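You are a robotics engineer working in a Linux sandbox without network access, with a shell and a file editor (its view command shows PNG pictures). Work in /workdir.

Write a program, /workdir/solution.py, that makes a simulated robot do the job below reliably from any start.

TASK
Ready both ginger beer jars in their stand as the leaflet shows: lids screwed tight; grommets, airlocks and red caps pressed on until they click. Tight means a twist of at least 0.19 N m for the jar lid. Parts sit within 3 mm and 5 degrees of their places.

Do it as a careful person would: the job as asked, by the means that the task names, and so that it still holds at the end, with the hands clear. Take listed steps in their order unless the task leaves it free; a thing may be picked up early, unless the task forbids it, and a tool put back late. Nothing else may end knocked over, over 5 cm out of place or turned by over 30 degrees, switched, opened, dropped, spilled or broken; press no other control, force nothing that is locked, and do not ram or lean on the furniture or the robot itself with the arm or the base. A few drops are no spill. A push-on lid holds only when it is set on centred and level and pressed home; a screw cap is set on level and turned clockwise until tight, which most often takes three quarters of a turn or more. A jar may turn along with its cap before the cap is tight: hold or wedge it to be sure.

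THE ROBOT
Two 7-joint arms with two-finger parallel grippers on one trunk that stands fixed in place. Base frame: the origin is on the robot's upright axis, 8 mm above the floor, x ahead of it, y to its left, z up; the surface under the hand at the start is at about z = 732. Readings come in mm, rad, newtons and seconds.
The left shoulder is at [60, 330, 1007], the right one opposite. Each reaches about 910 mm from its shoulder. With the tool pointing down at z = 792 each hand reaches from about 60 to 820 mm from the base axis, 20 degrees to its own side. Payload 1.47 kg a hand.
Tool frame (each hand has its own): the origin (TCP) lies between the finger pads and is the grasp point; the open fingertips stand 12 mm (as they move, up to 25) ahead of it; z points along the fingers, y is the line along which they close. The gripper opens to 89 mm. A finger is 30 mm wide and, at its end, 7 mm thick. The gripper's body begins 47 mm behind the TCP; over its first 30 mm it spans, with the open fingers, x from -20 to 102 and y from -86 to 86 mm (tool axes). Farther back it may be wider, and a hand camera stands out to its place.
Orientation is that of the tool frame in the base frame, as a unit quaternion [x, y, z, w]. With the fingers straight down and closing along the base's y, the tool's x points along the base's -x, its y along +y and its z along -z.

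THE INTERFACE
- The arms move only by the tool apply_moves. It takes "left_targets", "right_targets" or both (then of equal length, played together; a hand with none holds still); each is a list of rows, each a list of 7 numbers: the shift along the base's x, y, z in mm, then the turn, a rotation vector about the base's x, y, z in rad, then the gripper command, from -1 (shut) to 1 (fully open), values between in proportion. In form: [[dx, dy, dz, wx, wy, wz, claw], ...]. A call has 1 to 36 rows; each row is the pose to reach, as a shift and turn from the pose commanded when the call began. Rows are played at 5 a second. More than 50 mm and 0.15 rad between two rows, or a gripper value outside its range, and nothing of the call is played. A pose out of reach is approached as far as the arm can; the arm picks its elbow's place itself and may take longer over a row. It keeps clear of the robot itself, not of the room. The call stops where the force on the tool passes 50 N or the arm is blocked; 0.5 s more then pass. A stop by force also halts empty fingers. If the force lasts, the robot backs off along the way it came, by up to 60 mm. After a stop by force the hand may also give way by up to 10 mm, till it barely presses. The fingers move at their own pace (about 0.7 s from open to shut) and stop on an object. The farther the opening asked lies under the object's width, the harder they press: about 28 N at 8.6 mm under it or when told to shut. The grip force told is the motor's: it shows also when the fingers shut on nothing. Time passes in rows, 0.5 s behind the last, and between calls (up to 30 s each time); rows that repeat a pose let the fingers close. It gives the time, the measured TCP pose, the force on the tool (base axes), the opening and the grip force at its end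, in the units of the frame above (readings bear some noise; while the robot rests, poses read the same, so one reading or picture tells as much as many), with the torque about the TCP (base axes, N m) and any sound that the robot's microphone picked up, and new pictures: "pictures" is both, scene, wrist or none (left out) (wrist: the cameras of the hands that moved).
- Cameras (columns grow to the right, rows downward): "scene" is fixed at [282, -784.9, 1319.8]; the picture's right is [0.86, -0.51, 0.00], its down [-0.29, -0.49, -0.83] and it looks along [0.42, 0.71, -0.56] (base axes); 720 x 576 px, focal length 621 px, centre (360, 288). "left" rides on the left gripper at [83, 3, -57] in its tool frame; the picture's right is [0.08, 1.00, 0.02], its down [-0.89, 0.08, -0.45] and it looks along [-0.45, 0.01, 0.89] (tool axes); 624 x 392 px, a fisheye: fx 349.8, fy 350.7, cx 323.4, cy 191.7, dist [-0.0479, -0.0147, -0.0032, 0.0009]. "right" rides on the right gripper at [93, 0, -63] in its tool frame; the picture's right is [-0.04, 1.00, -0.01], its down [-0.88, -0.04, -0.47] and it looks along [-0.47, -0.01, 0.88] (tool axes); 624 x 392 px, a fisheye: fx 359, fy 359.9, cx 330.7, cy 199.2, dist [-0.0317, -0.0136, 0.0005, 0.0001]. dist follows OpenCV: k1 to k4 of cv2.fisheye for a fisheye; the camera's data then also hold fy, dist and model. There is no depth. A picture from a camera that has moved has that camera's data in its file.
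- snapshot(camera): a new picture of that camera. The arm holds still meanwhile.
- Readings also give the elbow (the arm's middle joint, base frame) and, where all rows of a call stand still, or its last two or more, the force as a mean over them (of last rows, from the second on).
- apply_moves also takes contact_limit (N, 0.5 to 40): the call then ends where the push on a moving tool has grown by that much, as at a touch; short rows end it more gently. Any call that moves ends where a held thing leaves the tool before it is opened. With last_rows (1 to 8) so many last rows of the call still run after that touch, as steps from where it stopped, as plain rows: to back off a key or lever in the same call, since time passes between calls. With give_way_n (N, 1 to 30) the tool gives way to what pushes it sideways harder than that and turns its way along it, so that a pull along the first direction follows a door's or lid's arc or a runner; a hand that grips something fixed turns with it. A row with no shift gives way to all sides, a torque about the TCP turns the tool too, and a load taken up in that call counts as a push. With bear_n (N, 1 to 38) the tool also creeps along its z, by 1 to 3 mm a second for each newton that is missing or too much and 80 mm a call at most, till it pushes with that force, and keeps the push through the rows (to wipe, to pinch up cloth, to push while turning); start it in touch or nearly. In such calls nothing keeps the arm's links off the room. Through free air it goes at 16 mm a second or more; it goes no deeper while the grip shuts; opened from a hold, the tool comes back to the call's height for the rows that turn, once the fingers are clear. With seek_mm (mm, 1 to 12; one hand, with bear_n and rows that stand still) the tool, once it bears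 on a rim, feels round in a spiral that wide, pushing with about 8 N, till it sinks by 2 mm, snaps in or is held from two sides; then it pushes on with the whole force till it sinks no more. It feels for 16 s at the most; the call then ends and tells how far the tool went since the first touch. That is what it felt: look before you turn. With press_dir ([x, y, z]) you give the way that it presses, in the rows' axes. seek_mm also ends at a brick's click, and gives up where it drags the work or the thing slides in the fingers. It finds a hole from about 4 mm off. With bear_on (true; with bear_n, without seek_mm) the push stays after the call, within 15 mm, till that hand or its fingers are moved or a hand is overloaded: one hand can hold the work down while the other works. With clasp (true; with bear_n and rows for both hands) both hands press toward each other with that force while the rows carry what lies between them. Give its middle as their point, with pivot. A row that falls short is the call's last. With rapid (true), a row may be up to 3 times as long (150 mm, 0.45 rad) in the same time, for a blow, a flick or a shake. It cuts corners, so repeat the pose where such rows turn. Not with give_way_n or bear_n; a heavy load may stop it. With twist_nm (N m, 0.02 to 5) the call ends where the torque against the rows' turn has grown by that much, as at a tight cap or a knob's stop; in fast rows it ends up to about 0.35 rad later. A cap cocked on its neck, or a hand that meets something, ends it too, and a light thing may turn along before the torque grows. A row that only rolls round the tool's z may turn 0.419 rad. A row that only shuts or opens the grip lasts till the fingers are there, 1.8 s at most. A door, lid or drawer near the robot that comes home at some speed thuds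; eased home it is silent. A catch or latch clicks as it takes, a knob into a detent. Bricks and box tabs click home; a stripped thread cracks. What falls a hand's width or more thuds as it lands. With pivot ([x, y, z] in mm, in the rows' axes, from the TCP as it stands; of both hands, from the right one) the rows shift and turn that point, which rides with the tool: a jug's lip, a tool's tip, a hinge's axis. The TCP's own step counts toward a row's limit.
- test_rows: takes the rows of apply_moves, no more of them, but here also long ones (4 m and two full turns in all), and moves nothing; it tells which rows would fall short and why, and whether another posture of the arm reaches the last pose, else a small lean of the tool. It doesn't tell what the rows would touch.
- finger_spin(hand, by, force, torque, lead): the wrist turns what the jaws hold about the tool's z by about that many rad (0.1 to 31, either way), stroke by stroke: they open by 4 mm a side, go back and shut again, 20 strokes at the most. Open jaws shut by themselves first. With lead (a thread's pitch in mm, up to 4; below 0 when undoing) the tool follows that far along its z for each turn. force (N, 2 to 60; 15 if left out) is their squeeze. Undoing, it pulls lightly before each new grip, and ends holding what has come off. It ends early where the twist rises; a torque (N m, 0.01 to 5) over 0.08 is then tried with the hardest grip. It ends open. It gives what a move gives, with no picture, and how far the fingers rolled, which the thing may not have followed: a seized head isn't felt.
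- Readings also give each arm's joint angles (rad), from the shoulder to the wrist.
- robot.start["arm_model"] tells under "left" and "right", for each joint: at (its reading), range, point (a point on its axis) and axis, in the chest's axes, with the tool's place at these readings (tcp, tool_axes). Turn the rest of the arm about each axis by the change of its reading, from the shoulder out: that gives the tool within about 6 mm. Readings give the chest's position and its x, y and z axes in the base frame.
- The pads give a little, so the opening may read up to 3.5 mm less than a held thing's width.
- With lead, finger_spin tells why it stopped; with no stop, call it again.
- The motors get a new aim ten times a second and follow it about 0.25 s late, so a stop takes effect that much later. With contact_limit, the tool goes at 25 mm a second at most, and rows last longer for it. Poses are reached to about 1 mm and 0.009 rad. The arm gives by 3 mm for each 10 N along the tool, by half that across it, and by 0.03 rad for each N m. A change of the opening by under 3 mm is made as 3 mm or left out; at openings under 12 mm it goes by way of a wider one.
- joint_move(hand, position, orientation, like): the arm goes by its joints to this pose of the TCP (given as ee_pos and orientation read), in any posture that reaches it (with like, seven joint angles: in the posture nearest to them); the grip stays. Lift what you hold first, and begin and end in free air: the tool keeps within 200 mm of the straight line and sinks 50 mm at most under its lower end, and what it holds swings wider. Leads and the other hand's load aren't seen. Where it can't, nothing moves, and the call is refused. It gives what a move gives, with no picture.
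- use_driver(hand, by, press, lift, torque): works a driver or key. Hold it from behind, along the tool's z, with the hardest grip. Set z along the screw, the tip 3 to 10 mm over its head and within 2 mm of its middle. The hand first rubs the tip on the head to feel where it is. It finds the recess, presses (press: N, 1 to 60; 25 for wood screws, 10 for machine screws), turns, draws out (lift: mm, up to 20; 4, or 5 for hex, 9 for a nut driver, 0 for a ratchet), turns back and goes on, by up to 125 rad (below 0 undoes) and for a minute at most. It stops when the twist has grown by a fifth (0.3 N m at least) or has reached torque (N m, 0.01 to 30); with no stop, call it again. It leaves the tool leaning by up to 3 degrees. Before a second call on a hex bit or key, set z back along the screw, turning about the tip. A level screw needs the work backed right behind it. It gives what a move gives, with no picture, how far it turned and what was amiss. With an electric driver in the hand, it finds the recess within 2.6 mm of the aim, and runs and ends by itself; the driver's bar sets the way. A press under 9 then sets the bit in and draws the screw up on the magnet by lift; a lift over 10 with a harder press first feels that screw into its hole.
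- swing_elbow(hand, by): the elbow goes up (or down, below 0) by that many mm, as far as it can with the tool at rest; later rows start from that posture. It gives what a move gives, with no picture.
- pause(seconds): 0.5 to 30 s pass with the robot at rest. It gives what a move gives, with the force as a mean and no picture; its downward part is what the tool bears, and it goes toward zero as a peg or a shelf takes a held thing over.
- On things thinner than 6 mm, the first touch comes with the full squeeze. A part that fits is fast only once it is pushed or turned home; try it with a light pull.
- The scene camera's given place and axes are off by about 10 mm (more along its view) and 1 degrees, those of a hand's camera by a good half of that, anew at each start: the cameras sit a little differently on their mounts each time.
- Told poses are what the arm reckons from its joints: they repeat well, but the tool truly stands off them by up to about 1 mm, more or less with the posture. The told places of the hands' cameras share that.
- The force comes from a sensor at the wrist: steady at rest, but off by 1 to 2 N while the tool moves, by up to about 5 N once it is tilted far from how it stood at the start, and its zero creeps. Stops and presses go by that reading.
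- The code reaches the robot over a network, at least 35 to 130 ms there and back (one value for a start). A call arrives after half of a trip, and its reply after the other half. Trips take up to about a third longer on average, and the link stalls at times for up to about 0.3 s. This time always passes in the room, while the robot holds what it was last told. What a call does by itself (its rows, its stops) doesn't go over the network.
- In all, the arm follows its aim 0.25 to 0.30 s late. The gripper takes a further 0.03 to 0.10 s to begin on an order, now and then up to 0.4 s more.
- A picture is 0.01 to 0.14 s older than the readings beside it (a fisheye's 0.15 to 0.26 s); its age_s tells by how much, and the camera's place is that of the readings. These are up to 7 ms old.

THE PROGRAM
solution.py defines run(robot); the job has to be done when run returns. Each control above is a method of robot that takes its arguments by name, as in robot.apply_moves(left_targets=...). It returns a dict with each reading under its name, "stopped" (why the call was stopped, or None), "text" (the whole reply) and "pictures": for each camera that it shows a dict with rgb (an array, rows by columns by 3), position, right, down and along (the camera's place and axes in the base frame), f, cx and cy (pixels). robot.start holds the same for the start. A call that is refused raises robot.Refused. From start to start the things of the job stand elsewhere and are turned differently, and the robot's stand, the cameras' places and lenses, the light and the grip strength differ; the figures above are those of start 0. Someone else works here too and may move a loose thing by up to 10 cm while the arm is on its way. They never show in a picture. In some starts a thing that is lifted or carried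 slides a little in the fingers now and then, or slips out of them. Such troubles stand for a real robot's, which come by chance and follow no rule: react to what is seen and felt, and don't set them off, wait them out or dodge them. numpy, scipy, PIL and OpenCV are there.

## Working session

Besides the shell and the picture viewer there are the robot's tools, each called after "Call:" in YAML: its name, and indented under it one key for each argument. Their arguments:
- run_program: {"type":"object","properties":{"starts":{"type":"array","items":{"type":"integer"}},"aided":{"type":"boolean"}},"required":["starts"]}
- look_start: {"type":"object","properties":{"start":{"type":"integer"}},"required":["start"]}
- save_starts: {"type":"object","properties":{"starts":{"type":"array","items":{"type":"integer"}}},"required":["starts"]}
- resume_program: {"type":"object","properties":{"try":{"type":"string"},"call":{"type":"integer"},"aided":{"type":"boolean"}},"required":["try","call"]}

Start 0 reads:
clock: 0.0
left_ee_pos: [376.6, 107.4, 1066.6]
left_orientation: [0.0, 1.0, 0.0, 0.0]
left_contact_force: [0.0, 0.0, 0.0]
left_torque: [0.0, 0.0, 0.0]
left_gripper_width: 88.8
left_gripper_force: 0.0
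left_joint angles: [0.876, -0.321, -0.222, 2.072, -0.07, 1.384, -2.463]
left_elbow: [40.9, 371.1, 1301.1]
right_ee_pos: [456.1, -376.9, 1030.2]
right_orientation: [0.0, 1.0, 0.0, 0.0]
right_contact_force: [0.0, 0.0, 0.0]
right_torque: [0.0, 0.0, 0.0]
right_gripper_width: 88.8
right_gripper_force: 0.0
right_joint angles: [1.354, -0.819, -1.059, 2.086, -0.691, 1.545, -2.649]
right_elbow: [62.1, -532.0, 1225.9]
chest position: [0.1, 0.0, 1006.9]
chest axes: [[1.0, -0.0002, 0.0], [0.0002, 1.0, 0.0], [0.0, 0.0, 1.0]]
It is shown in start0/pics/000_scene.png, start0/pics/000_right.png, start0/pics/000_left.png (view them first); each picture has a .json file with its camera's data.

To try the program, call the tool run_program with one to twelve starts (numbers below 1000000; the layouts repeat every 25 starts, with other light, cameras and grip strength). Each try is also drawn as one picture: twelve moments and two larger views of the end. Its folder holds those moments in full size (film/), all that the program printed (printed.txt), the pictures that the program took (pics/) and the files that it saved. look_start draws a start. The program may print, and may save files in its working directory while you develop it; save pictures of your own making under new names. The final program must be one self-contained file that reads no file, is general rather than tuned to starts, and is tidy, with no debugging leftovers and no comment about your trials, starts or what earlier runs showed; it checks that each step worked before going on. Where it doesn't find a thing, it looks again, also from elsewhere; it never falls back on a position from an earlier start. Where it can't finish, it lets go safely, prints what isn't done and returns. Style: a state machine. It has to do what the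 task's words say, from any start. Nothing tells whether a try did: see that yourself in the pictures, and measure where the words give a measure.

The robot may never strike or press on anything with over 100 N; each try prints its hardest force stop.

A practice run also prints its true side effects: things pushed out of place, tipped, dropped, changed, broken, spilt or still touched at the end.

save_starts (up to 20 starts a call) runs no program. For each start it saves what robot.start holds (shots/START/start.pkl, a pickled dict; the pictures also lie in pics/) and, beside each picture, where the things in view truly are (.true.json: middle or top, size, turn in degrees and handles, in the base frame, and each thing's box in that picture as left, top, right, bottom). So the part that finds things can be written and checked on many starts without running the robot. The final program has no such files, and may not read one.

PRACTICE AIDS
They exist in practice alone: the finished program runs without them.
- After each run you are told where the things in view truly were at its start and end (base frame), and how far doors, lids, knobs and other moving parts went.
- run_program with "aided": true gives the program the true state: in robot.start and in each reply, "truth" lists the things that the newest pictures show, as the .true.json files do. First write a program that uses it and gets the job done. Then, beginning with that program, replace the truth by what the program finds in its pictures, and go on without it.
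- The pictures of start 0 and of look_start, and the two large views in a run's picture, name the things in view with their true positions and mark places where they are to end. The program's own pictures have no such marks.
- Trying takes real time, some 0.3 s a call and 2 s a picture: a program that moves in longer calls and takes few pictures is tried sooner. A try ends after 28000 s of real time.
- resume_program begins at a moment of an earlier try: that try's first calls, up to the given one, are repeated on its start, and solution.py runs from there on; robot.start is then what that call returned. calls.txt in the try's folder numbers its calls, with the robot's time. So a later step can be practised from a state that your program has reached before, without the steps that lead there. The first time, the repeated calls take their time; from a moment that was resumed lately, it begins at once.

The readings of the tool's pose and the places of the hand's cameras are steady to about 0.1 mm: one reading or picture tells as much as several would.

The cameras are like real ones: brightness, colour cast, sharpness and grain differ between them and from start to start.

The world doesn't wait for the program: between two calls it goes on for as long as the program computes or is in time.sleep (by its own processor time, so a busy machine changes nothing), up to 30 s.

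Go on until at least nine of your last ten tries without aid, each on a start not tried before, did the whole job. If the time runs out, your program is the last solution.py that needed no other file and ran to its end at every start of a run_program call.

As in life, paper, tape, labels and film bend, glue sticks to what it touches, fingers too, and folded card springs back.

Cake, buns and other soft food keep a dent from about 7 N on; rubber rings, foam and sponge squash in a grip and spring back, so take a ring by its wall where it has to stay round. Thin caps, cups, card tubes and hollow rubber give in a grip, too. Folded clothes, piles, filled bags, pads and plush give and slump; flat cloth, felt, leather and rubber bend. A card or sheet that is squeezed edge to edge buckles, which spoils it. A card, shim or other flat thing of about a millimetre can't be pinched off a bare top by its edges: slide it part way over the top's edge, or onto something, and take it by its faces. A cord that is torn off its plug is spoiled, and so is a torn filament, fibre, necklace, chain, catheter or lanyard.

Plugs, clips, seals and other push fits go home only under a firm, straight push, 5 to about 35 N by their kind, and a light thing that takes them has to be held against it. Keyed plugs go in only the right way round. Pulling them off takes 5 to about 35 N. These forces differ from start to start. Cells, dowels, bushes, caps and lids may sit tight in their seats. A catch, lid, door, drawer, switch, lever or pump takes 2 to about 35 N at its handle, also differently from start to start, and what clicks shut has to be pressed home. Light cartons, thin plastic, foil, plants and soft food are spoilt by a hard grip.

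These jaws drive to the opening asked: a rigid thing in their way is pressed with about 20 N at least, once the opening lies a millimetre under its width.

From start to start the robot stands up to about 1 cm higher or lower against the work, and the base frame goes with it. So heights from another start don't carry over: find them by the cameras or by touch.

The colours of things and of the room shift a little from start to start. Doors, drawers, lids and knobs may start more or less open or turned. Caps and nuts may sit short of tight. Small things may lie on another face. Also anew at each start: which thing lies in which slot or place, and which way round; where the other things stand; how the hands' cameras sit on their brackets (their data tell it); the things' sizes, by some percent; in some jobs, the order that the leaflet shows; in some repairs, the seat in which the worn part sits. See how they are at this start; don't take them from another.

```bash
cd /workdir && ls -laR . | head -50 && cat start0/pics/*.json; nproc; free -g; python3 -c "import cv2, numpy, scipy; print(cv2.__version__, numpy.__version__, scipy.__version__)"; pip list 2>/dev/null
```

```text
.:
total 16
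drwxr-xr-x  4 agent agent 4096 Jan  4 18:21 .
drwxr-xr-x 22 root  root  4096 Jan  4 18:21 ..
drwxr-xr-x  2 agent agent 4096 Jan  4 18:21 pics
drwxr-xr-x  3 agent agent 4096 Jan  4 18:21 start0

./pics:
total 8
drwxr-xr-x 2 agent agent 4096 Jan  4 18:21 .
drwxr-xr-x 4 agent agent 4096 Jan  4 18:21 ..

./start0:
total 12
drwxr-xr-x 3 agent agent 4096 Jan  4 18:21 .
drwxr-xr-x 4 agent agent 4096 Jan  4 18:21 ..
drwxr-xr-x 2 agent agent 4096 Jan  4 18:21 pics

./start0/pics:
total 1232
drwxr-xr-x 2 agent agent   4096 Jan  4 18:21 .
drwxr-xr-x 3 agent agent   4096 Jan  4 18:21 ..
-rw-r--r-- 1 agent agent    274 Jan  1  1970 000_left.json
-rw-r--r-- 1 agent agent 367140 Jan  1  1970 000_left.png
-rw-r--r-- 1 agent agent    272 Jan  1  1970 000_right.json
-rw-r--r-- 1 agent agent 293973 Jan  1  1970 000_right.png
-rw-r--r-- 1 agent agent    196 Jan  1  1970 000_scene.json
-rw-r--r-- 1 agent agent 577355 Jan  1  1970 000_scene.png
{"position": [293.2, 110.6, 1121.6], "right": [-0.0776, 0.9966, -0.0247], "down": [0.8888, 0.0804, 0.4511], "along": [0.4516, 0.013, -0.8922], "f": 349.8, "cx": 323.4, "cy": 191.7, "fy": 350.7, "dist": [-0.0479, -0.0147, -0.0032, 0.0009], "model": "fisheye", "age_s": 0.242}{"position": [364.0, -376.6, 1093.2], "right": [0.0427, 0.999, 0.014], "down": [0.881, -0.0443, 0.4712], "along": [0.4713, -0.0078, -0.8819], "f": 359.0, "cx": 330.7, "cy": 199.2, "fy": 359.9, "dist": [-0.0317, -0.0136, 0.0005, 0.0001], "model": "fisheye", "age_s": 0.183}{"position": [282.0, -784.9, 1319.8], "right": [0.8613, -0.5081, 0.0], "down": [-0.287, -0.4865, -0.8252], "along": [0.4192, 0.7107, -0.5649], "f": 621.3, "cx": 360.0, "cy": 288.0, "age_s": 0.043}2
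               total        used        free      shared  buff/cache   available
Mem:               3           0           3           0           0           3
Swap:              0           0           0
4.12.0 2.3.5 1.16.1
```

View /workdir/start0/pics/000_scene.png

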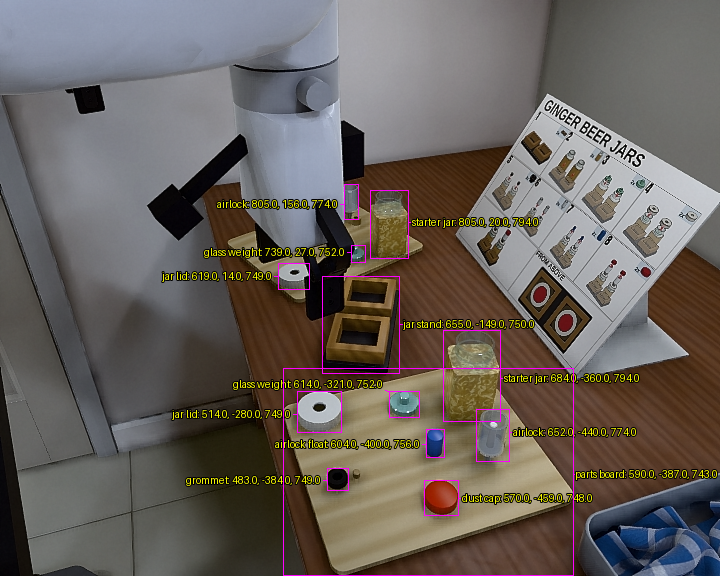

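View /workdir/start0/pics/000_right.png

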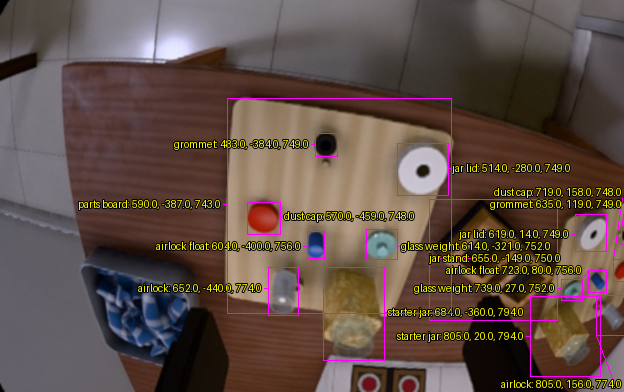

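View /workdir/start0/pics/000_left.png

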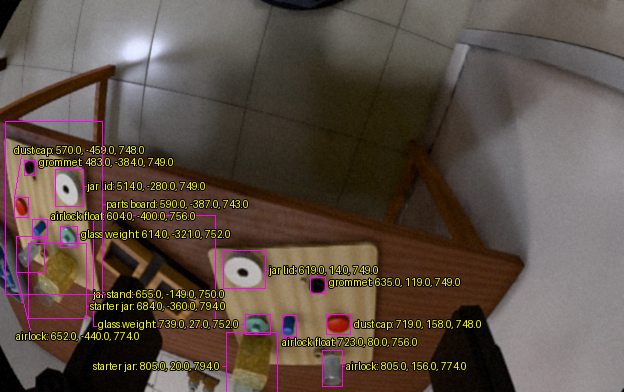

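Call:
save_starts:
  starts: [0,1,2,3,4,5,6,7,8,9,10,11,12,13,14,15,16,17,18,19]

```text
shots/0: start.pkl, pics/000_scene.true.json, pics/000_right.true.json, pics/000_left.true.json
shots/1: start.pkl, pics/000_scene.true.json, pics/000_right.true.json, pics/000_left.true.json
shots/2: start.pkl, pics/000_scene.true.json, pics/000_right.true.json, pics/000_left.true.json
shots/3: start.pkl, pics/000_scene.true.json, pics/000_right.true.json, pics/000_left.true.json
shots/4: start.pkl, pics/000_scene.true.json, pics/000_right.true.json, pics/000_left.true.json
shots/5: start.pkl, pics/000_scene.true.json, pics/000_right.true.json, pics/000_left.true.json
shots/6: start.pkl, pics/000_scene.true.json, pics/000_right.true.json, pics/000_left.true.json
shots/7: start.pkl, pics/000_scene.true.json, pics/000_right.true.json, pics/000_left.true.json
shots/8: start.pkl, pics/000_scene.true.json, pics/000_right.true.json, pics/000_left.true.json
shots/9: start.pkl, pics/000_scene.true.json, pics/000_right.true.json, pics/000_left.true.json
shots/10: start.pkl, pics/000_scene.true.json, pics/000_right.true.json, pics/000_left.true.json
shots/11: start.pkl, pics/000_scene.true.json, pics/000_right.true.json, pics/000_left.true.json
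shots/12: start.pkl, pics/000_scene.true.json, pics/000_right.true.json, pics/000_left.true.json
shots/13: start.pkl, pics/000_scene.true.json, pics/000_right.true.json, pics/000_left.true.json
shots/14: start.pkl, pics/000_scene.true.json, pics/000_right.true.json, pics/000_left.true.json
shots/15: start.pkl, pics/000_scene.true.json, pics/000_right.true.json, pics/000_left.true.json
shots/16: start.pkl, pics/000_scene.true.json, pics/000_right.true.json, pics/000_left.true.json
shots/17: start.pkl, pics/000_scene.true.json, pics/000_right.true.json, pics/000_left.true.json
shots/18: start.pkl, pics/000_scene.true.json, pics/000_right.true.json, pics/000_left.true.json
shots/19: start.pkl, pics/000_scene.true.json, pics/000_right.true.json, pics/000_left.true.json
```

Call:
save_starts:
  starts: [20,21,22,23,24]

```text
shots/20: start.pkl, pics/000_scene.true.json, pics/000_right.true.json, pics/000_left.true.json
shots/21: start.pkl, pics/000_scene.true.json, pics/000_right.true.json, pics/000_left.true.json
shots/22: start.pkl, pics/000_scene.true.json, pics/000_right.true.json, pics/000_left.true.json
shots/23: start.pkl, pics/000_scene.true.json, pics/000_right.true.json, pics/000_left.true.json
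shots/24: start.pkl, pics/000_scene.true.json, pics/000_right.true.json, pics/000_left.true.json
```

```bash
cd /workdir && ls shots/0/pics; python3 -c "
import json,pickle
for t in json.load(open('shots/0/pics/000_right.true.json')): print(t)
print(open('shots/0/pics/000_scene.true.json').read())
s=pickle.load(open('shots/0/start.pkl','rb'))
for k,v in s.items():
    if k!='pictures': print(k,':',v)
for k,v in s['pictures'].items(): print(k,{a:b for a,b in v.items() if a!='rgb'})
"
```

```text
000_left.json
000_left.png
000_left.true.json
000_right.json
000_right.png
000_right.true.json
000_scene.json
000_scene.png
000_scene.true.json
time_s
things
{"time_s": 0.0, "things": [{"name": "jar stand", "centre": [655.0, -149.0, 750.0], "size": [189.0, 92.0, 37.0], "yaw": -128.0, "tilt": 0, "foot_top_z": [732.0, 768.0], "box": [322, 276, 399, 373]}, {"name": "starter jar", "centre": [805.0, 20.0, 794.0], "size": [56.0, 56.0, 106.0], "yaw": -14.0, "tilt": 0, "foot_top_z": [742.0, 847.0], "box": [370, 190, 408, 258]}, {"name": "glass weight", "centre": [739.0, 27.0, 752.0], "size": [38.0, 38.0, 21.0], "yaw": 129.0, "tilt": 0, "foot_top_z": [742.0, 763.0], "box": [351, 245, 365, 262]}, {"name": "airlock float", "centre": [723.0, 80.0, 756.0], "size": [19.0, 19.0, 29.0], "yaw": 165.0, "tilt": 0, "foot_top_z": [742.0, 770.0]}, {"name": "starter jar", "centre": [684.0, -360.0, 794.0], "size": [56.0, 56.0, 106.0], "yaw": 63.0, "tilt": 0, "foot_top_z": [742.0, 847.0], "box": [443, 330, 500, 421]}, {"name": "glass weight", "centre": [614.0, -321.0, 752.0], "size": [38.0, 38.0, 21.0], "yaw": -72.0, "tilt": 0, "foot_top_z": [742.0, 763.0], "box": [389, 391, 419, 417]}, {"name": "airlock float", "centre": [604.0, -400.0, 756.0], "size": [19.0, 19.0, 29.0], "yaw": -65.0, "tilt": 0, "foot_top_z":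 [742.0, 770.0], "box": [426, 429, 444, 457]}, {"name": "jar lid", "centre": [619.0, 14.0, 749.0], "size": [55.0, 53.0, 16.0], "yaw": -66.0, "tilt": 0, "foot_top_z": [742.0, 757.0], "box": [278, 263, 309, 289]}, {"name": "grommet", "centre": [635.0, 119.0, 749.0], "size": [23.0, 23.0, 14.0], "yaw": 131.0, "tilt": 0, "foot_top_z": [742.0, 756.0]}, {"name": "airlock", "centre": [805.0, 156.0, 774.0], "size": [31.0, 31.0, 65.0], "yaw": -41.0, "tilt": 0, "foot_top_z": [742.0, 807.0], "box": [344, 184, 358, 219]}, {"name": "dust cap", "centre": [719.0, 158.0, 748.0], "size": [37.0, 37.0, 12.0], "yaw": -160.0, "tilt": 0, "foot_top_z": [742.0, 754.0]}, {"name": "jar lid", "centre": [514.0, -280.0, 749.0], "size": [55.0, 53.0, 16.0], "yaw": 158.0, "tilt": 0, "foot_top_z": [742.0, 757.0], "box": [297, 391, 341, 432]}, {"name": "grommet", "centre": [483.0, -384.0, 749.0], "size": [23.0, 23.0, 14.0], "yaw": 2.0, "tilt": 0, "foot_top_z": [742.0, 756.0], "box": [327, 468, 348, 490]}, {"name": "airlock", "centre": [652.0, -440.0, 774.0], "size": [31.0, 31.0, 65.0], "yaw": 130.0, "tilt": 0, "foot_top_z": [742.0, 807.0], "box": [476, 409, 509, 461]}, {"name": "dust cap", "centre": [570.0, -459.0, 748.0], "size": [37.0, 37.0, 12.0], "yaw": -70.0, "tilt": 0, "foot_top_z": [742.0, 754.0], "box": [424, 480, 458, 515]}, {"name": "parts board", "centre": [590.0, -387.0, 743.0], "size": [241.0, 279.0, 22.0], "yaw": -102.0, "tilt": 0, "foot_top_z": [732.0, 754.0], "box": [283, 368, 573, 575]}]}
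stopped : None
text : clock: 0.0
left_ee_pos: [376.6, 107.4, 1066.6]
left_orientation: [0.0, 1.0, 0.0, 0.0]
left_contact_force: [0.0, 0.0, 0.0]
left_torque: [0.0, 0.0, 0.0]
left_gripper_width: 88.8
left_gripper_force: 0.0
left_joint angles: [0.876, -0.321, -0.222, 2.072, -0.07, 1.384, -2.463]
left_elbow: [40.9, 371.1, 1301.1]
right_ee_pos: [456.1, -376.9, 1030.2]
right_orientation: [0.0, 1.0, 0.0, 0.0]
right_contact_force: [0.0, 0.0, 0.0]
right_torque: [0.0, 0.0, 0.0]
right_gripper_width: 88.8
right_gripper_force: 0.0
right_joint angles: [1.354, -0.819, -1.059, 2.086, -0.691, 1.545, -2.649]
right_elbow: [62.1, -532.0, 1225.9]
chest position: [0.1, 0.0, 1006.9]
chest axes: [[1.0, -0.0002, 0.0], [0.0002, 1.0, 0.0], [0.0, 0.0, 1.0]]
clock : 0.0
left_ee_pos : [376.6, 107.4, 1066.6]
left_orientation : [0.0, 1.0, 0.0, 0.0]
left_contact_force : [0.0, 0.0, 0.0]
left_torque : [0.0, 0.0, 0.0]
left_gripper_width : 88.8
left_gripper_force : 0.0
left_joint angles : [0.876, -0.321, -0.222, 2.072, -0.07, 1.384, -2.463]
left_elbow : [40.9, 371.1, 1301.1]
right_ee_pos : [456.1, -376.9, 1030.2]
right_orientation : [0.0, 1.0, 0.0, 0.0]
right_contact_force : [0.0, 0.0, 0.0]
right_torque : [0.0, 0.0, 0.0]
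right_gripper_width : 88.8
right_gripper_force : 0.0
right_joint angles : [1.354, -0.819, -1.059, 2.086, -0.691, 1.545, -2.649]
right_elbow : [62.1, -532.0, 1225.9]
chest position : [0.1, 0.0, 1006.9]
chest axes : [[1.0, -0.0002, 0.0], [0.0002, 1.0, 0.0], [0.0, 0.0, 1.0]]
arm_model : {'left': {'at': [0.87581, -0.32097, -0.22148, 2.07205, -0.07051, 1.38335, -2.46318], 'range': [[-3.05433, 3.05433], [-2.02458, 2.05949], [-3.05433, 3.05433], [-0.05236, 3.15905], [-3.05433, 3.05433], [-1.65806, 3.10669], [-3.05433, 3.05433]], 'point': [[60.0, 330.0, 0.0], [60.0, 330.0, 0.0], [0.8, 401.0, 278.0], [40.8, 371.0, 294.2], [317.4, 155.1, 306.4], [317.4, 155.1, 306.4], [376.6, 107.4, 209.4]], 'axis': [[0.0, 0.0, -1.0], [0.7681, 0.6403, 0.0], [0.202, -0.2423, -0.9489], [0.6158, 0.7849, -0.0693], [-0.765, 0.6166, 0.1861], [0.6276, 0.7786, 0.0], [-0.0002, 0.0002, 1.0]], 'slides': [False, False, False, False, False, False, False], 'tcp': [376.6, 107.3, 59.6], 'tool_axes': [[-1.0, 0.0001, -0.0002], [0.0001, 1.0, -0.0002], [0.0002, -0.0002, -1.0]]}, 'right': {'at': [1.35455, -0.81856, -1.05994, 2.08567, -0.69098, 1.54479, -2.64941], 'range': [[-3.05433, 3.05433], [-2.02458, 2.05949], [-3.05433, 3.05433], [-0.05236, 3.15905], [-3.05433, 3.05433], [-1.65806, 3.10669], [-3.05433, 3.05433]], 'point': [[60.0, -330.0, 0.0], [60.0, -330.0, 0.0], [14.1, -538.9, 200.2], [62.6, -531.6, 219.0], [389.1, -412.7, 269.8], [389.1, -412.7, 269.8], [456.1, -376.8, 172.9]], 'axis': [[0.0, 0.0, 1.0], [-0.9767, 0.2145, 0.0], [-0.1566, -0.7131, 0.6833], [-0.3497, 0.6871, 0.6369], [0.8811, 0.4723, -0.0258], [-0.4724, 0.8814, -0.0002], [0.0003, -0.0001, -1.0]], 'slides': [False, False, False, False, False, False, False], 'tcp': [456.1, -376.8, 23.1], 'tool_axes': [[-1.0, 0.0002, -0.0003], [0.0002, 1.0, -0.0001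], [0.0003, -0.0001, -1.0]]}}
scene {'position': array([ 282. , -784.9, 1319.8]), 'right': array([ 0.8613, -0.5081,  0.    ]), 'down': array([-0.287 , -0.4865, -0.8252]), 'along': array([ 0.4192,  0.7107, -0.5649]), 'f': 621.3, 'cx': 360.0, 'cy': 288.0, 'age_s': 0.043}
right {'position': array([ 364. , -376.6, 1093.2]), 'right': array([0.0427, 0.999 , 0.014 ]), 'down': array([ 0.881 , -0.0443,  0.4712]), 'along': array([ 0.4713, -0.0078, -0.8819]), 'f': 359.0, 'cx': 330.7, 'cy': 199.2, 'fy': 359.9, 'dist': array([-0.0317, -0.0136,  0.0005,  0.0001]), 'model': 'fisheye', 'age_s': 0.183}
left {'position': array([ 293.2,  110.6, 1121.6]), 'right': array([-0.0776,  0.9966, -0.0247]), 'down': array([0.8888, 0.0804, 0.4511]), 'along': array([ 0.4516,  0.013 , -0.8922]), 'f': 349.8, 'cx': 323.4, 'cy': 191.7, 'fy': 350.7, 'dist': array([-0.0479, -0.0147, -0.0032,  0.0009]), 'model': 'fisheye', 'age_s': 0.242}
```

```bash
cd /workdir && mkdir -p v && python3 -c "
import cv2
im=cv2.imread('shots/0/pics/000_scene.png')
c=im[80:390,440:720]
cv2.imwrite('v/a.png',cv2.resize(c,None,fx=4,fy=4,interpolation=cv2.INTER_CUBIC))
c=im[260:576,270:590]
cv2.imwrite('v/b.png',cv2.resize(c,None,fx=3.5,fy=3.5,interpolation=cv2.INTER_CUBIC))
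"
```

```text
(no output)
```

View /workdir/v/a.png

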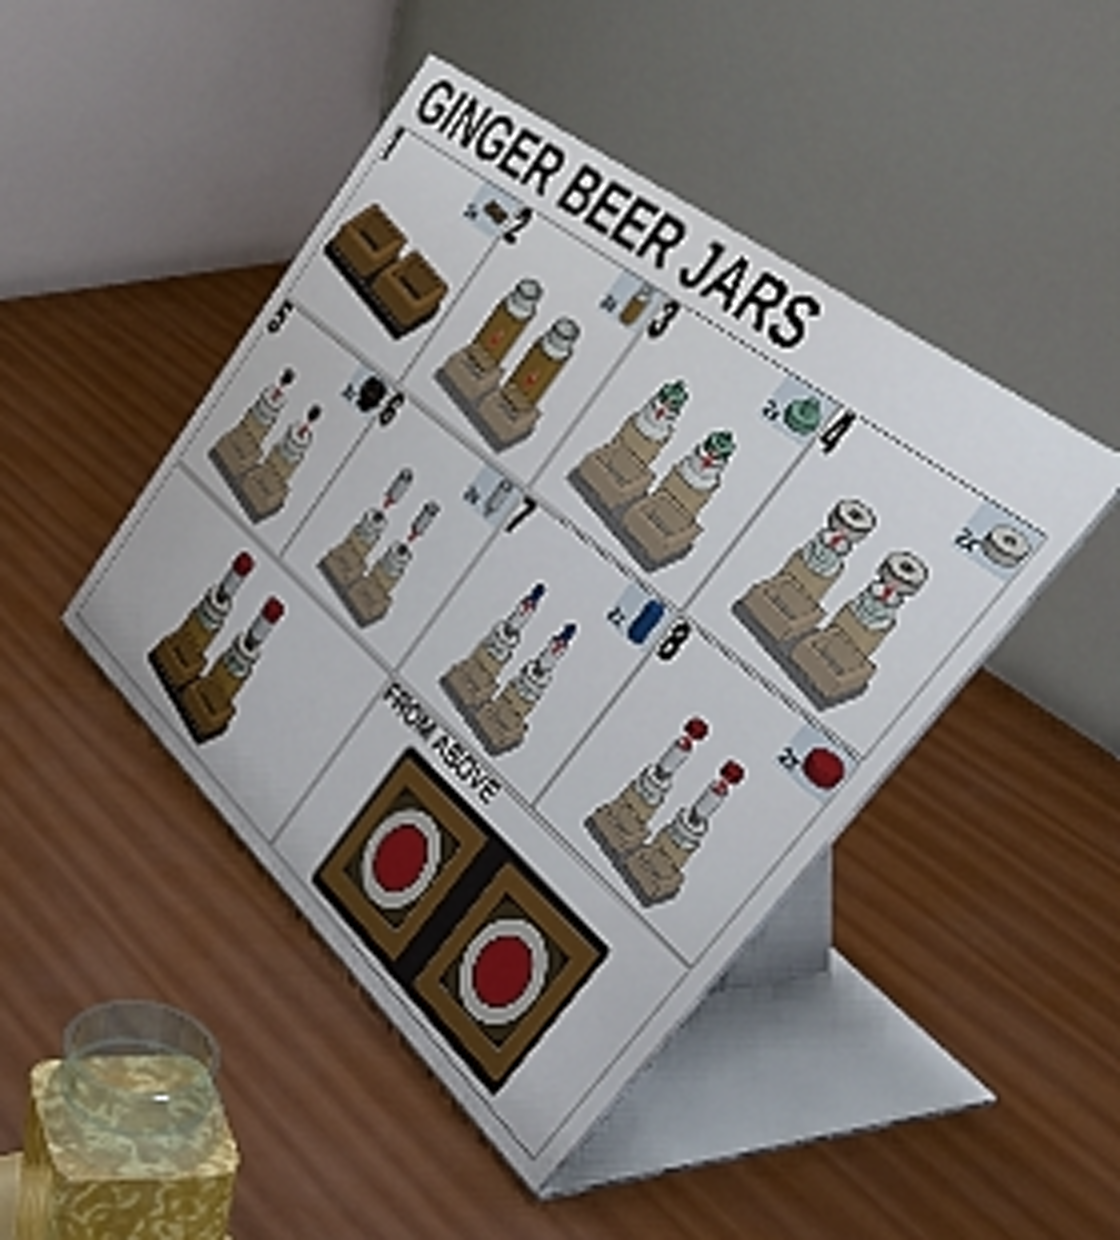

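View /workdir/v/b.png

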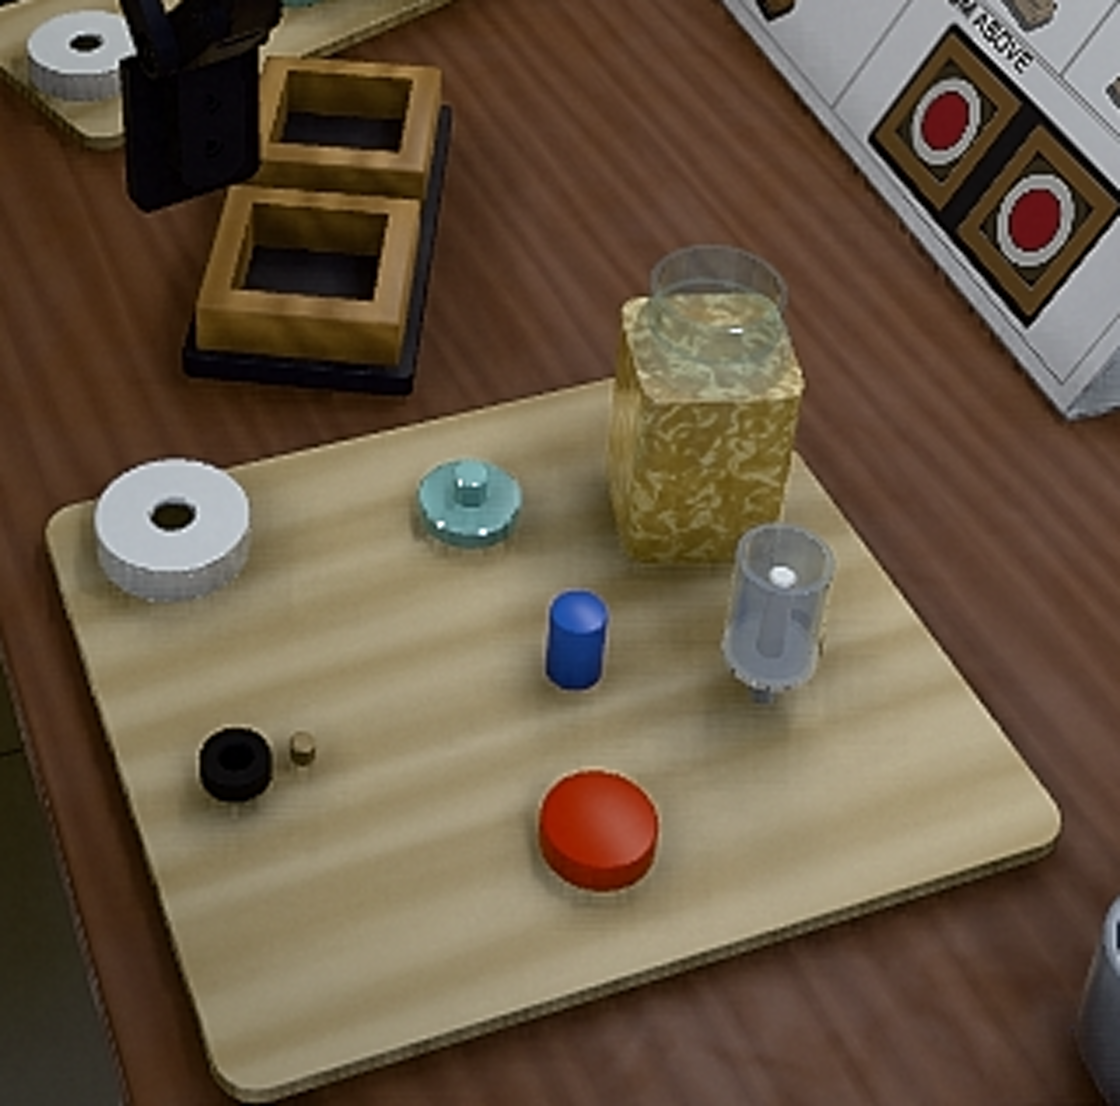

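```bash
cd /workdir && cat > lay.py <<'E'
import json,pickle,sys
import numpy as np
def things(s):
    out={}
    for c in ['scene','right','left']:
        for t in json.load(open(f'shots/{s}/pics/000_{c}.true.json'))['things']:
            out[(t['name'],tuple(t.get('centre',t.get('top',[0]))))]=t
    return sorted(out.values(),key=lambda t:t['name'])
if __name__=='__main__':
  for s in range(25):
    st=pickle.load(open(f'shots/{s}/start.pkl','rb'))
    print('==',s,st['left_ee_pos'],st['right_ee_pos'],st['pictures']['scene']['position'])
    T=things(s)
    names=sorted(set(t['name'] for t in T))
    if s<3:
      for t in T: print('  ',t['name'],t['centre'],t['size'],t['yaw'],t['tilt'],t['foot_top_z'])
    else:
      print('  ',[(t['name'],t['centre'],t['size'],t['yaw']) for t in T if t['name'] in('jar stand',)], [ (t['name'],t['tilt']) for t in T if t['tilt']], len(T))
E
python3 lay.py
python3 -c "
import cv2,numpy as np
for k in range(3):
    ims=[cv2.resize(cv2.imread(f'shots/{min(s,24)}/pics/000_scene.png'),(600,480),interpolation=cv2.INTER_AREA) for s in range(k*9,k*9+9)]
    cv2.imwrite(f'v/m{k}.jpg',np.vstack([np.hstack(ims[i*3:i*3+3]) for i in range(3)]))
"
```

```text
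== 0 [376.6, 107.4, 1066.6] [456.1, -376.9, 1030.2] [ 282.  -784.9 1319.8]
   airlock [805.0, 156.0, 774.0] [31.0, 31.0, 65.0] -41.0 0 [742.0, 807.0]
   airlock [652.0, -440.0, 774.0] [31.0, 31.0, 65.0] 130.0 0 [742.0, 807.0]
   airlock float [723.0, 80.0, 756.0] [19.0, 19.0, 29.0] 165.0 0 [742.0, 770.0]
   airlock float [604.0, -400.0, 756.0] [19.0, 19.0, 29.0] -65.0 0 [742.0, 770.0]
   dust cap [719.0, 158.0, 748.0] [37.0, 37.0, 12.0] -160.0 0 [742.0, 754.0]
   dust cap [570.0, -459.0, 748.0] [37.0, 37.0, 12.0] -70.0 0 [742.0, 754.0]
   glass weight [739.0, 27.0, 752.0] [38.0, 38.0, 21.0] 129.0 0 [742.0, 763.0]
   glass weight [614.0, -321.0, 752.0] [38.0, 38.0, 21.0] -72.0 0 [742.0, 763.0]
   grommet [635.0, 119.0, 749.0] [23.0, 23.0, 14.0] 131.0 0 [742.0, 756.0]
   grommet [483.0, -384.0, 749.0] [23.0, 23.0, 14.0] 2.0 0 [742.0, 756.0]
   jar lid [619.0, 14.0, 749.0] [55.0, 53.0, 16.0] -66.0 0 [742.0, 757.0]
   jar lid [514.0, -280.0, 749.0] [55.0, 53.0, 16.0] 158.0 0 [742.0, 757.0]
   jar stand [655.0, -149.0, 750.0] [189.0, 92.0, 37.0] -128.0 0 [732.0, 768.0]
   parts board [590.0, -387.0, 743.0] [241.0, 279.0, 22.0] -102.0 0 [732.0, 754.0]
   starter jar [805.0, 20.0, 794.0] [56.0, 56.0, 106.0] -14.0 0 [742.0, 847.0]
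   starter jar [684.0, -360.0, 794.0] [56.0, 56.0, 106.0] 63.0 0 [742.0, 847.0]
== 1 [456.0, 82.4, 1030.9] [433.3, -368.2, 1039.1] [ 449.8  353.1 1623.4]
   airlock [827.0, 110.0, 790.0] [32.0, 32.0, 67.0] 73.0 0 [756.0, 823.0]
   airlock [679.0, -416.0, 790.0] [32.0, 32.0, 67.0] -145.0 0 [756.0, 823.0]
   airlock float [718.0, 136.0, 771.0] [20.0, 20.0, 30.0] 85.0 0 [756.0, 786.0]
   airlock float [598.0, -375.0, 771.0] [20.0, 20.0, 30.0] 71.0 0 [756.0, 786.0]
   dust cap [762.0, 208.0, 762.0] [38.0, 38.0, 12.0] -162.0 0 [756.0, 768.0]
   dust cap [591.0, -464.0, 762.0] [38.0, 38.0, 12.0] 62.0 0 [756.0, 768.0]
   glass weight [686.0, 40.0, 767.0] [39.0, 39.0, 22.0] -176.0 0 [756.0, 778.0]
   glass weight [585.0, -319.0, 767.0] [39.0, 39.0, 22.0] 126.0 0 [756.0, 778.0]
   grommet [657.0, 145.0, 763.0] [24.0, 24.0, 15.0] 32.0 0 [756.0, 771.0]
   grommet [522.0, -418.0, 763.0] [24.0, 24.0, 15.0] 98.0 0 [756.0, 771.0]
   jar lid [607.0, 107.0, 764.0] [56.0, 55.0, 16.0] -67.0 0 [756.0, 772.0]
   jar lid [518.0, -345.0, 764.0] [56.0, 55.0, 16.0] 82.0 0 [756.0, 772.0]
   jar stand [624.0, -137.0, 765.0] [194.0, 95.0, 38.0] -97.0 0 [746.0, 784.0]
   parts board [602.0, -397.0, 757.0] [247.0, 287.0, 23.0] -96.0 0 [746.0, 769.0]
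   starter jar [776.0, 55.0, 810.0] [57.0, 57.0, 109.0] 45.0 0 [756.0, 865.0]
   starter jar [682.0, -343.0, 810.0] [57.0, 57.0, 109.0] -8.0 0 [756.0, 865.0]
== 2 [351.9, 171.4, 1102.1] [440.1, -141.9, 1056.2] [ 310.   461.  1548.8]
   airlock [773.0, 286.0, 788.0] [31.0, 31.0, 65.0] -161.0 0 [756.0, 821.0]
   airlock [784.0, -266.0, 788.0] [31.0, 31.0, 65.0] 124.0 0 [756.0, 821.0]
   airlock float [714.0, 221.0, 770.0] [19.0, 19.0, 29.0] -15.0 0 [756.0, 784.0]
   airlock float [694.0, -232.0, 770.0] [19.0, 19.0, 29.0] 63.0 0 [756.0, 784.0]
   dust cap [685.0, 301.0, 762.0] [36.0, 36.0, 12.0] -123.0 0 [756.0, 768.0]
   dust cap [706.0, -312.0, 762.0] [36.0, 36.0, 12.0] 112.0 0 [756.0, 768.0]
   glass weight [697.0, 171.0, 766.0] [37.0, 37.0, 21.0] 55.0 0 [756.0, 777.0]
   glass weight [651.0, -191.0, 766.0] [37.0, 37.0, 21.0] 81.0 0 [756.0, 777.0]
   grommet [608.0, 213.0, 763.0] [23.0, 23.0, 14.0] 143.0 0 [756.0, 770.0]
   grommet [612.0, -257.0, 763.0] [23.0, 23.0, 14.0] -89.0 0 [756.0, 770.0]
   jar lid [640.0, 166.0, 763.0] [54.0, 53.0, 15.0] -121.0 0 [756.0, 771.0]
   jar lid [558.0, -193.0, 763.0] [54.0, 53.0, 15.0] -158.0 0 [756.0, 771.0]
   jar stand [687.0, -1.0, 764.0] [187.0, 92.0, 36.0] -91.0 0 [746.0, 783.0]
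   parts board [676.0, -255.0, 757.0] [239.0, 277.0, 22.0] -83.0 0 [746.0, 768.0]
   starter jar [797.0, 184.0, 808.0] [55.0, 55.0, 105.0] -77.0 0 [756.0, 861.0]
   starter jar [757.0, -193.0, 808.0] [55.0, 55.0, 105.0] 85.0 0 [756.0, 861.0]
== 3 [606.0, 213.2, 986.4] [379.9, -264.8, 1065.6] [ 9.0000e-01 -7.4560e+02  2.2065e+03]
   [('jar stand', [750.0, -123.0, 748.0], [188.0, 92.0, 36.0], -110.0)] [] 16
== 4 [411.2, 212.4, 1067.0] [448.0, -115.3, 1045.3] [ 476.1 -425.5 1510.2]
   [('jar stand', [751.0, 109.0, 751.0], [188.0, 92.0, 36.0], -79.0)] [] 16
== 5 [429.0, 173.8, 1020.7] [431.0, -168.9, 1052.3] [ 402.9  430.7 1543.6]
   [('jar stand', [686.0, -51.0, 754.0], [182.0, 89.0, 35.0], -89.0)] [] 16
== 6 [410.8, 213.1, 1056.8] [419.6, -194.9, 1056.1] [ 453.5 -130.1 1738.5]
   [('jar stand', [671.0, -14.0, 751.0], [191.0, 93.0, 37.0], -86.0)] [] 16
== 7 [446.8, 121.3, 1038.6] [410.6, -213.5, 1058.0] [ 415.2 -629.7 1439.4]
   [('jar stand', [757.0, -62.0, 763.0], [185.0, 91.0, 36.0], -123.0)] [] 16
== 8 [414.7, 204.1, 1046.1] [439.1, -146.3, 1058.2] [ 571.  -547.4 1532.6]
   [('jar stand', [707.0, 66.0, 769.0], [201.0, 98.0, 39.0], -90.0)] [] 16
== 9 [410.7, 213.7, 1079.6] [448.3, -115.8, 1049.0] [ 718.7 -499.1 1487.6]
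   [('jar stand', [744.0, 130.0, 755.0], [192.0, 94.0, 37.0], -85.0)] [] 16
== 10 [450.2, 247.1, 1016.2] [485.0, -623.5, 1011.9] [ 431.8 -804.8 1598.8]
   [('jar stand', [676.0, 91.0, 756.0], [186.0, 91.0, 36.0], -75.0)] [] 16
== 11 [409.5, 215.2, 1035.3] [445.1, -128.8, 995.0] [ 309.7 -621.6 1167.8]
   [('jar stand', [674.0, 88.0, 766.0], [198.0, 97.0, 38.0], -79.0)] [] 16
== 12 [423.8, 187.1, 1051.4] [407.4, -219.4, 1097.3] [  84.7 -894.3 1596.1]
   [('jar stand', [693.0, -73.0, 767.0], [199.0, 97.0, 39.0], -99.0)] [] 16
== 13 [445.7, 126.7, 1013.1] [390.8, -247.3, 1048.1] [ 120.2 -761.8 1072.3]
   [('jar stand', [683.0, -147.0, 749.0], [189.0, 93.0, 37.0], -108.0)] [] 16
== 14 [379.6, 95.7, 1071.4] [434.2, -229.5, 1027.7] [ 268.2 -739.8 1324.2]
   [('jar stand', [657.0, -132.0, 759.0], [188.0, 92.0, 36.0], -110.0)] [] 16
== 15 [411.7, 211.1, 1068.2] [351.9, -604.4, 1008.2] [ 315.8 -643.3 1718.5]
   [('jar stand', [692.0, -12.0, 754.0], [192.0, 94.0, 37.0], -79.0)] [] 16
== 16 [390.5, 248.3, 1099.4] [386.8, -561.0, 1087.1] [ 356.  -825.  1541.2]
   [('jar stand', [656.0, 93.0, 762.0], [188.0, 92.0, 36.0], -92.0)] [] 16
== 17 [457.8, 66.5, 999.7] [474.8, -297.1, 1037.2] [ 354.6 -771.5 1324.6]
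   [('jar stand', [711.0, -142.0, 761.0], [187.0, 92.0, 36.0], -88.0)] [] 16
== 18 [461.6, 30.5, 996.6] [372.7, -356.4, 1087.7] [ 626.3  295.1 1615.9]
   [('jar stand', [645.0, -202.0, 758.0], [186.0, 91.0, 36.0], -102.0)] [] 16
== 19 [438.6, 146.9, 1018.4] [444.1, -211.2, 1032.7] [ 521.6 -455.8 1580.9]
   [('jar stand', [690.0, 6.0, 765.0], [186.0, 91.0, 36.0], -84.0)] [] 16
== 20 [386.2, 64.2, 1072.7] [416.3, -315.0, 1054.1] [ 333.4 -613.8 1571.3]
   [('jar stand', [702.0, -144.0, 755.0], [185.0, 91.0, 36.0], -114.0)] [] 16
== 21 [386.3, 254.7, 1063.2] [433.8, -162.5, 1030.8] [ 517.7 -604.7 1402.6]
   [('jar stand', [705.0, 67.0, 761.0], [197.0, 96.0, 38.0], -86.0)] [] 16
== 22 [433.1, 230.4, 996.1] [453.6, -91.6, 1013.3] [ 471.  -449.3 1561.9]
   [('jar stand', [715.0, 86.0, 760.0], [181.0, 89.0, 35.0], -57.0)] [] 16
== 23 [503.2, 24.6, 1077.6] [429.5, -283.9, 1047.1] [ 421.8   80.7 1685.6]
   [('jar stand', [641.0, -178.0, 755.0], [182.0, 89.0, 35.0], -144.0)] [] 16
== 24 [419.4, 195.4, 1050.8] [414.1, -206.8, 1079.9] [ 341.1  466.8 1551.7]
   [('jar stand', [708.0, 8.0, 766.0], [186.0, 91.0, 36.0], -79.0)] [] 16
```

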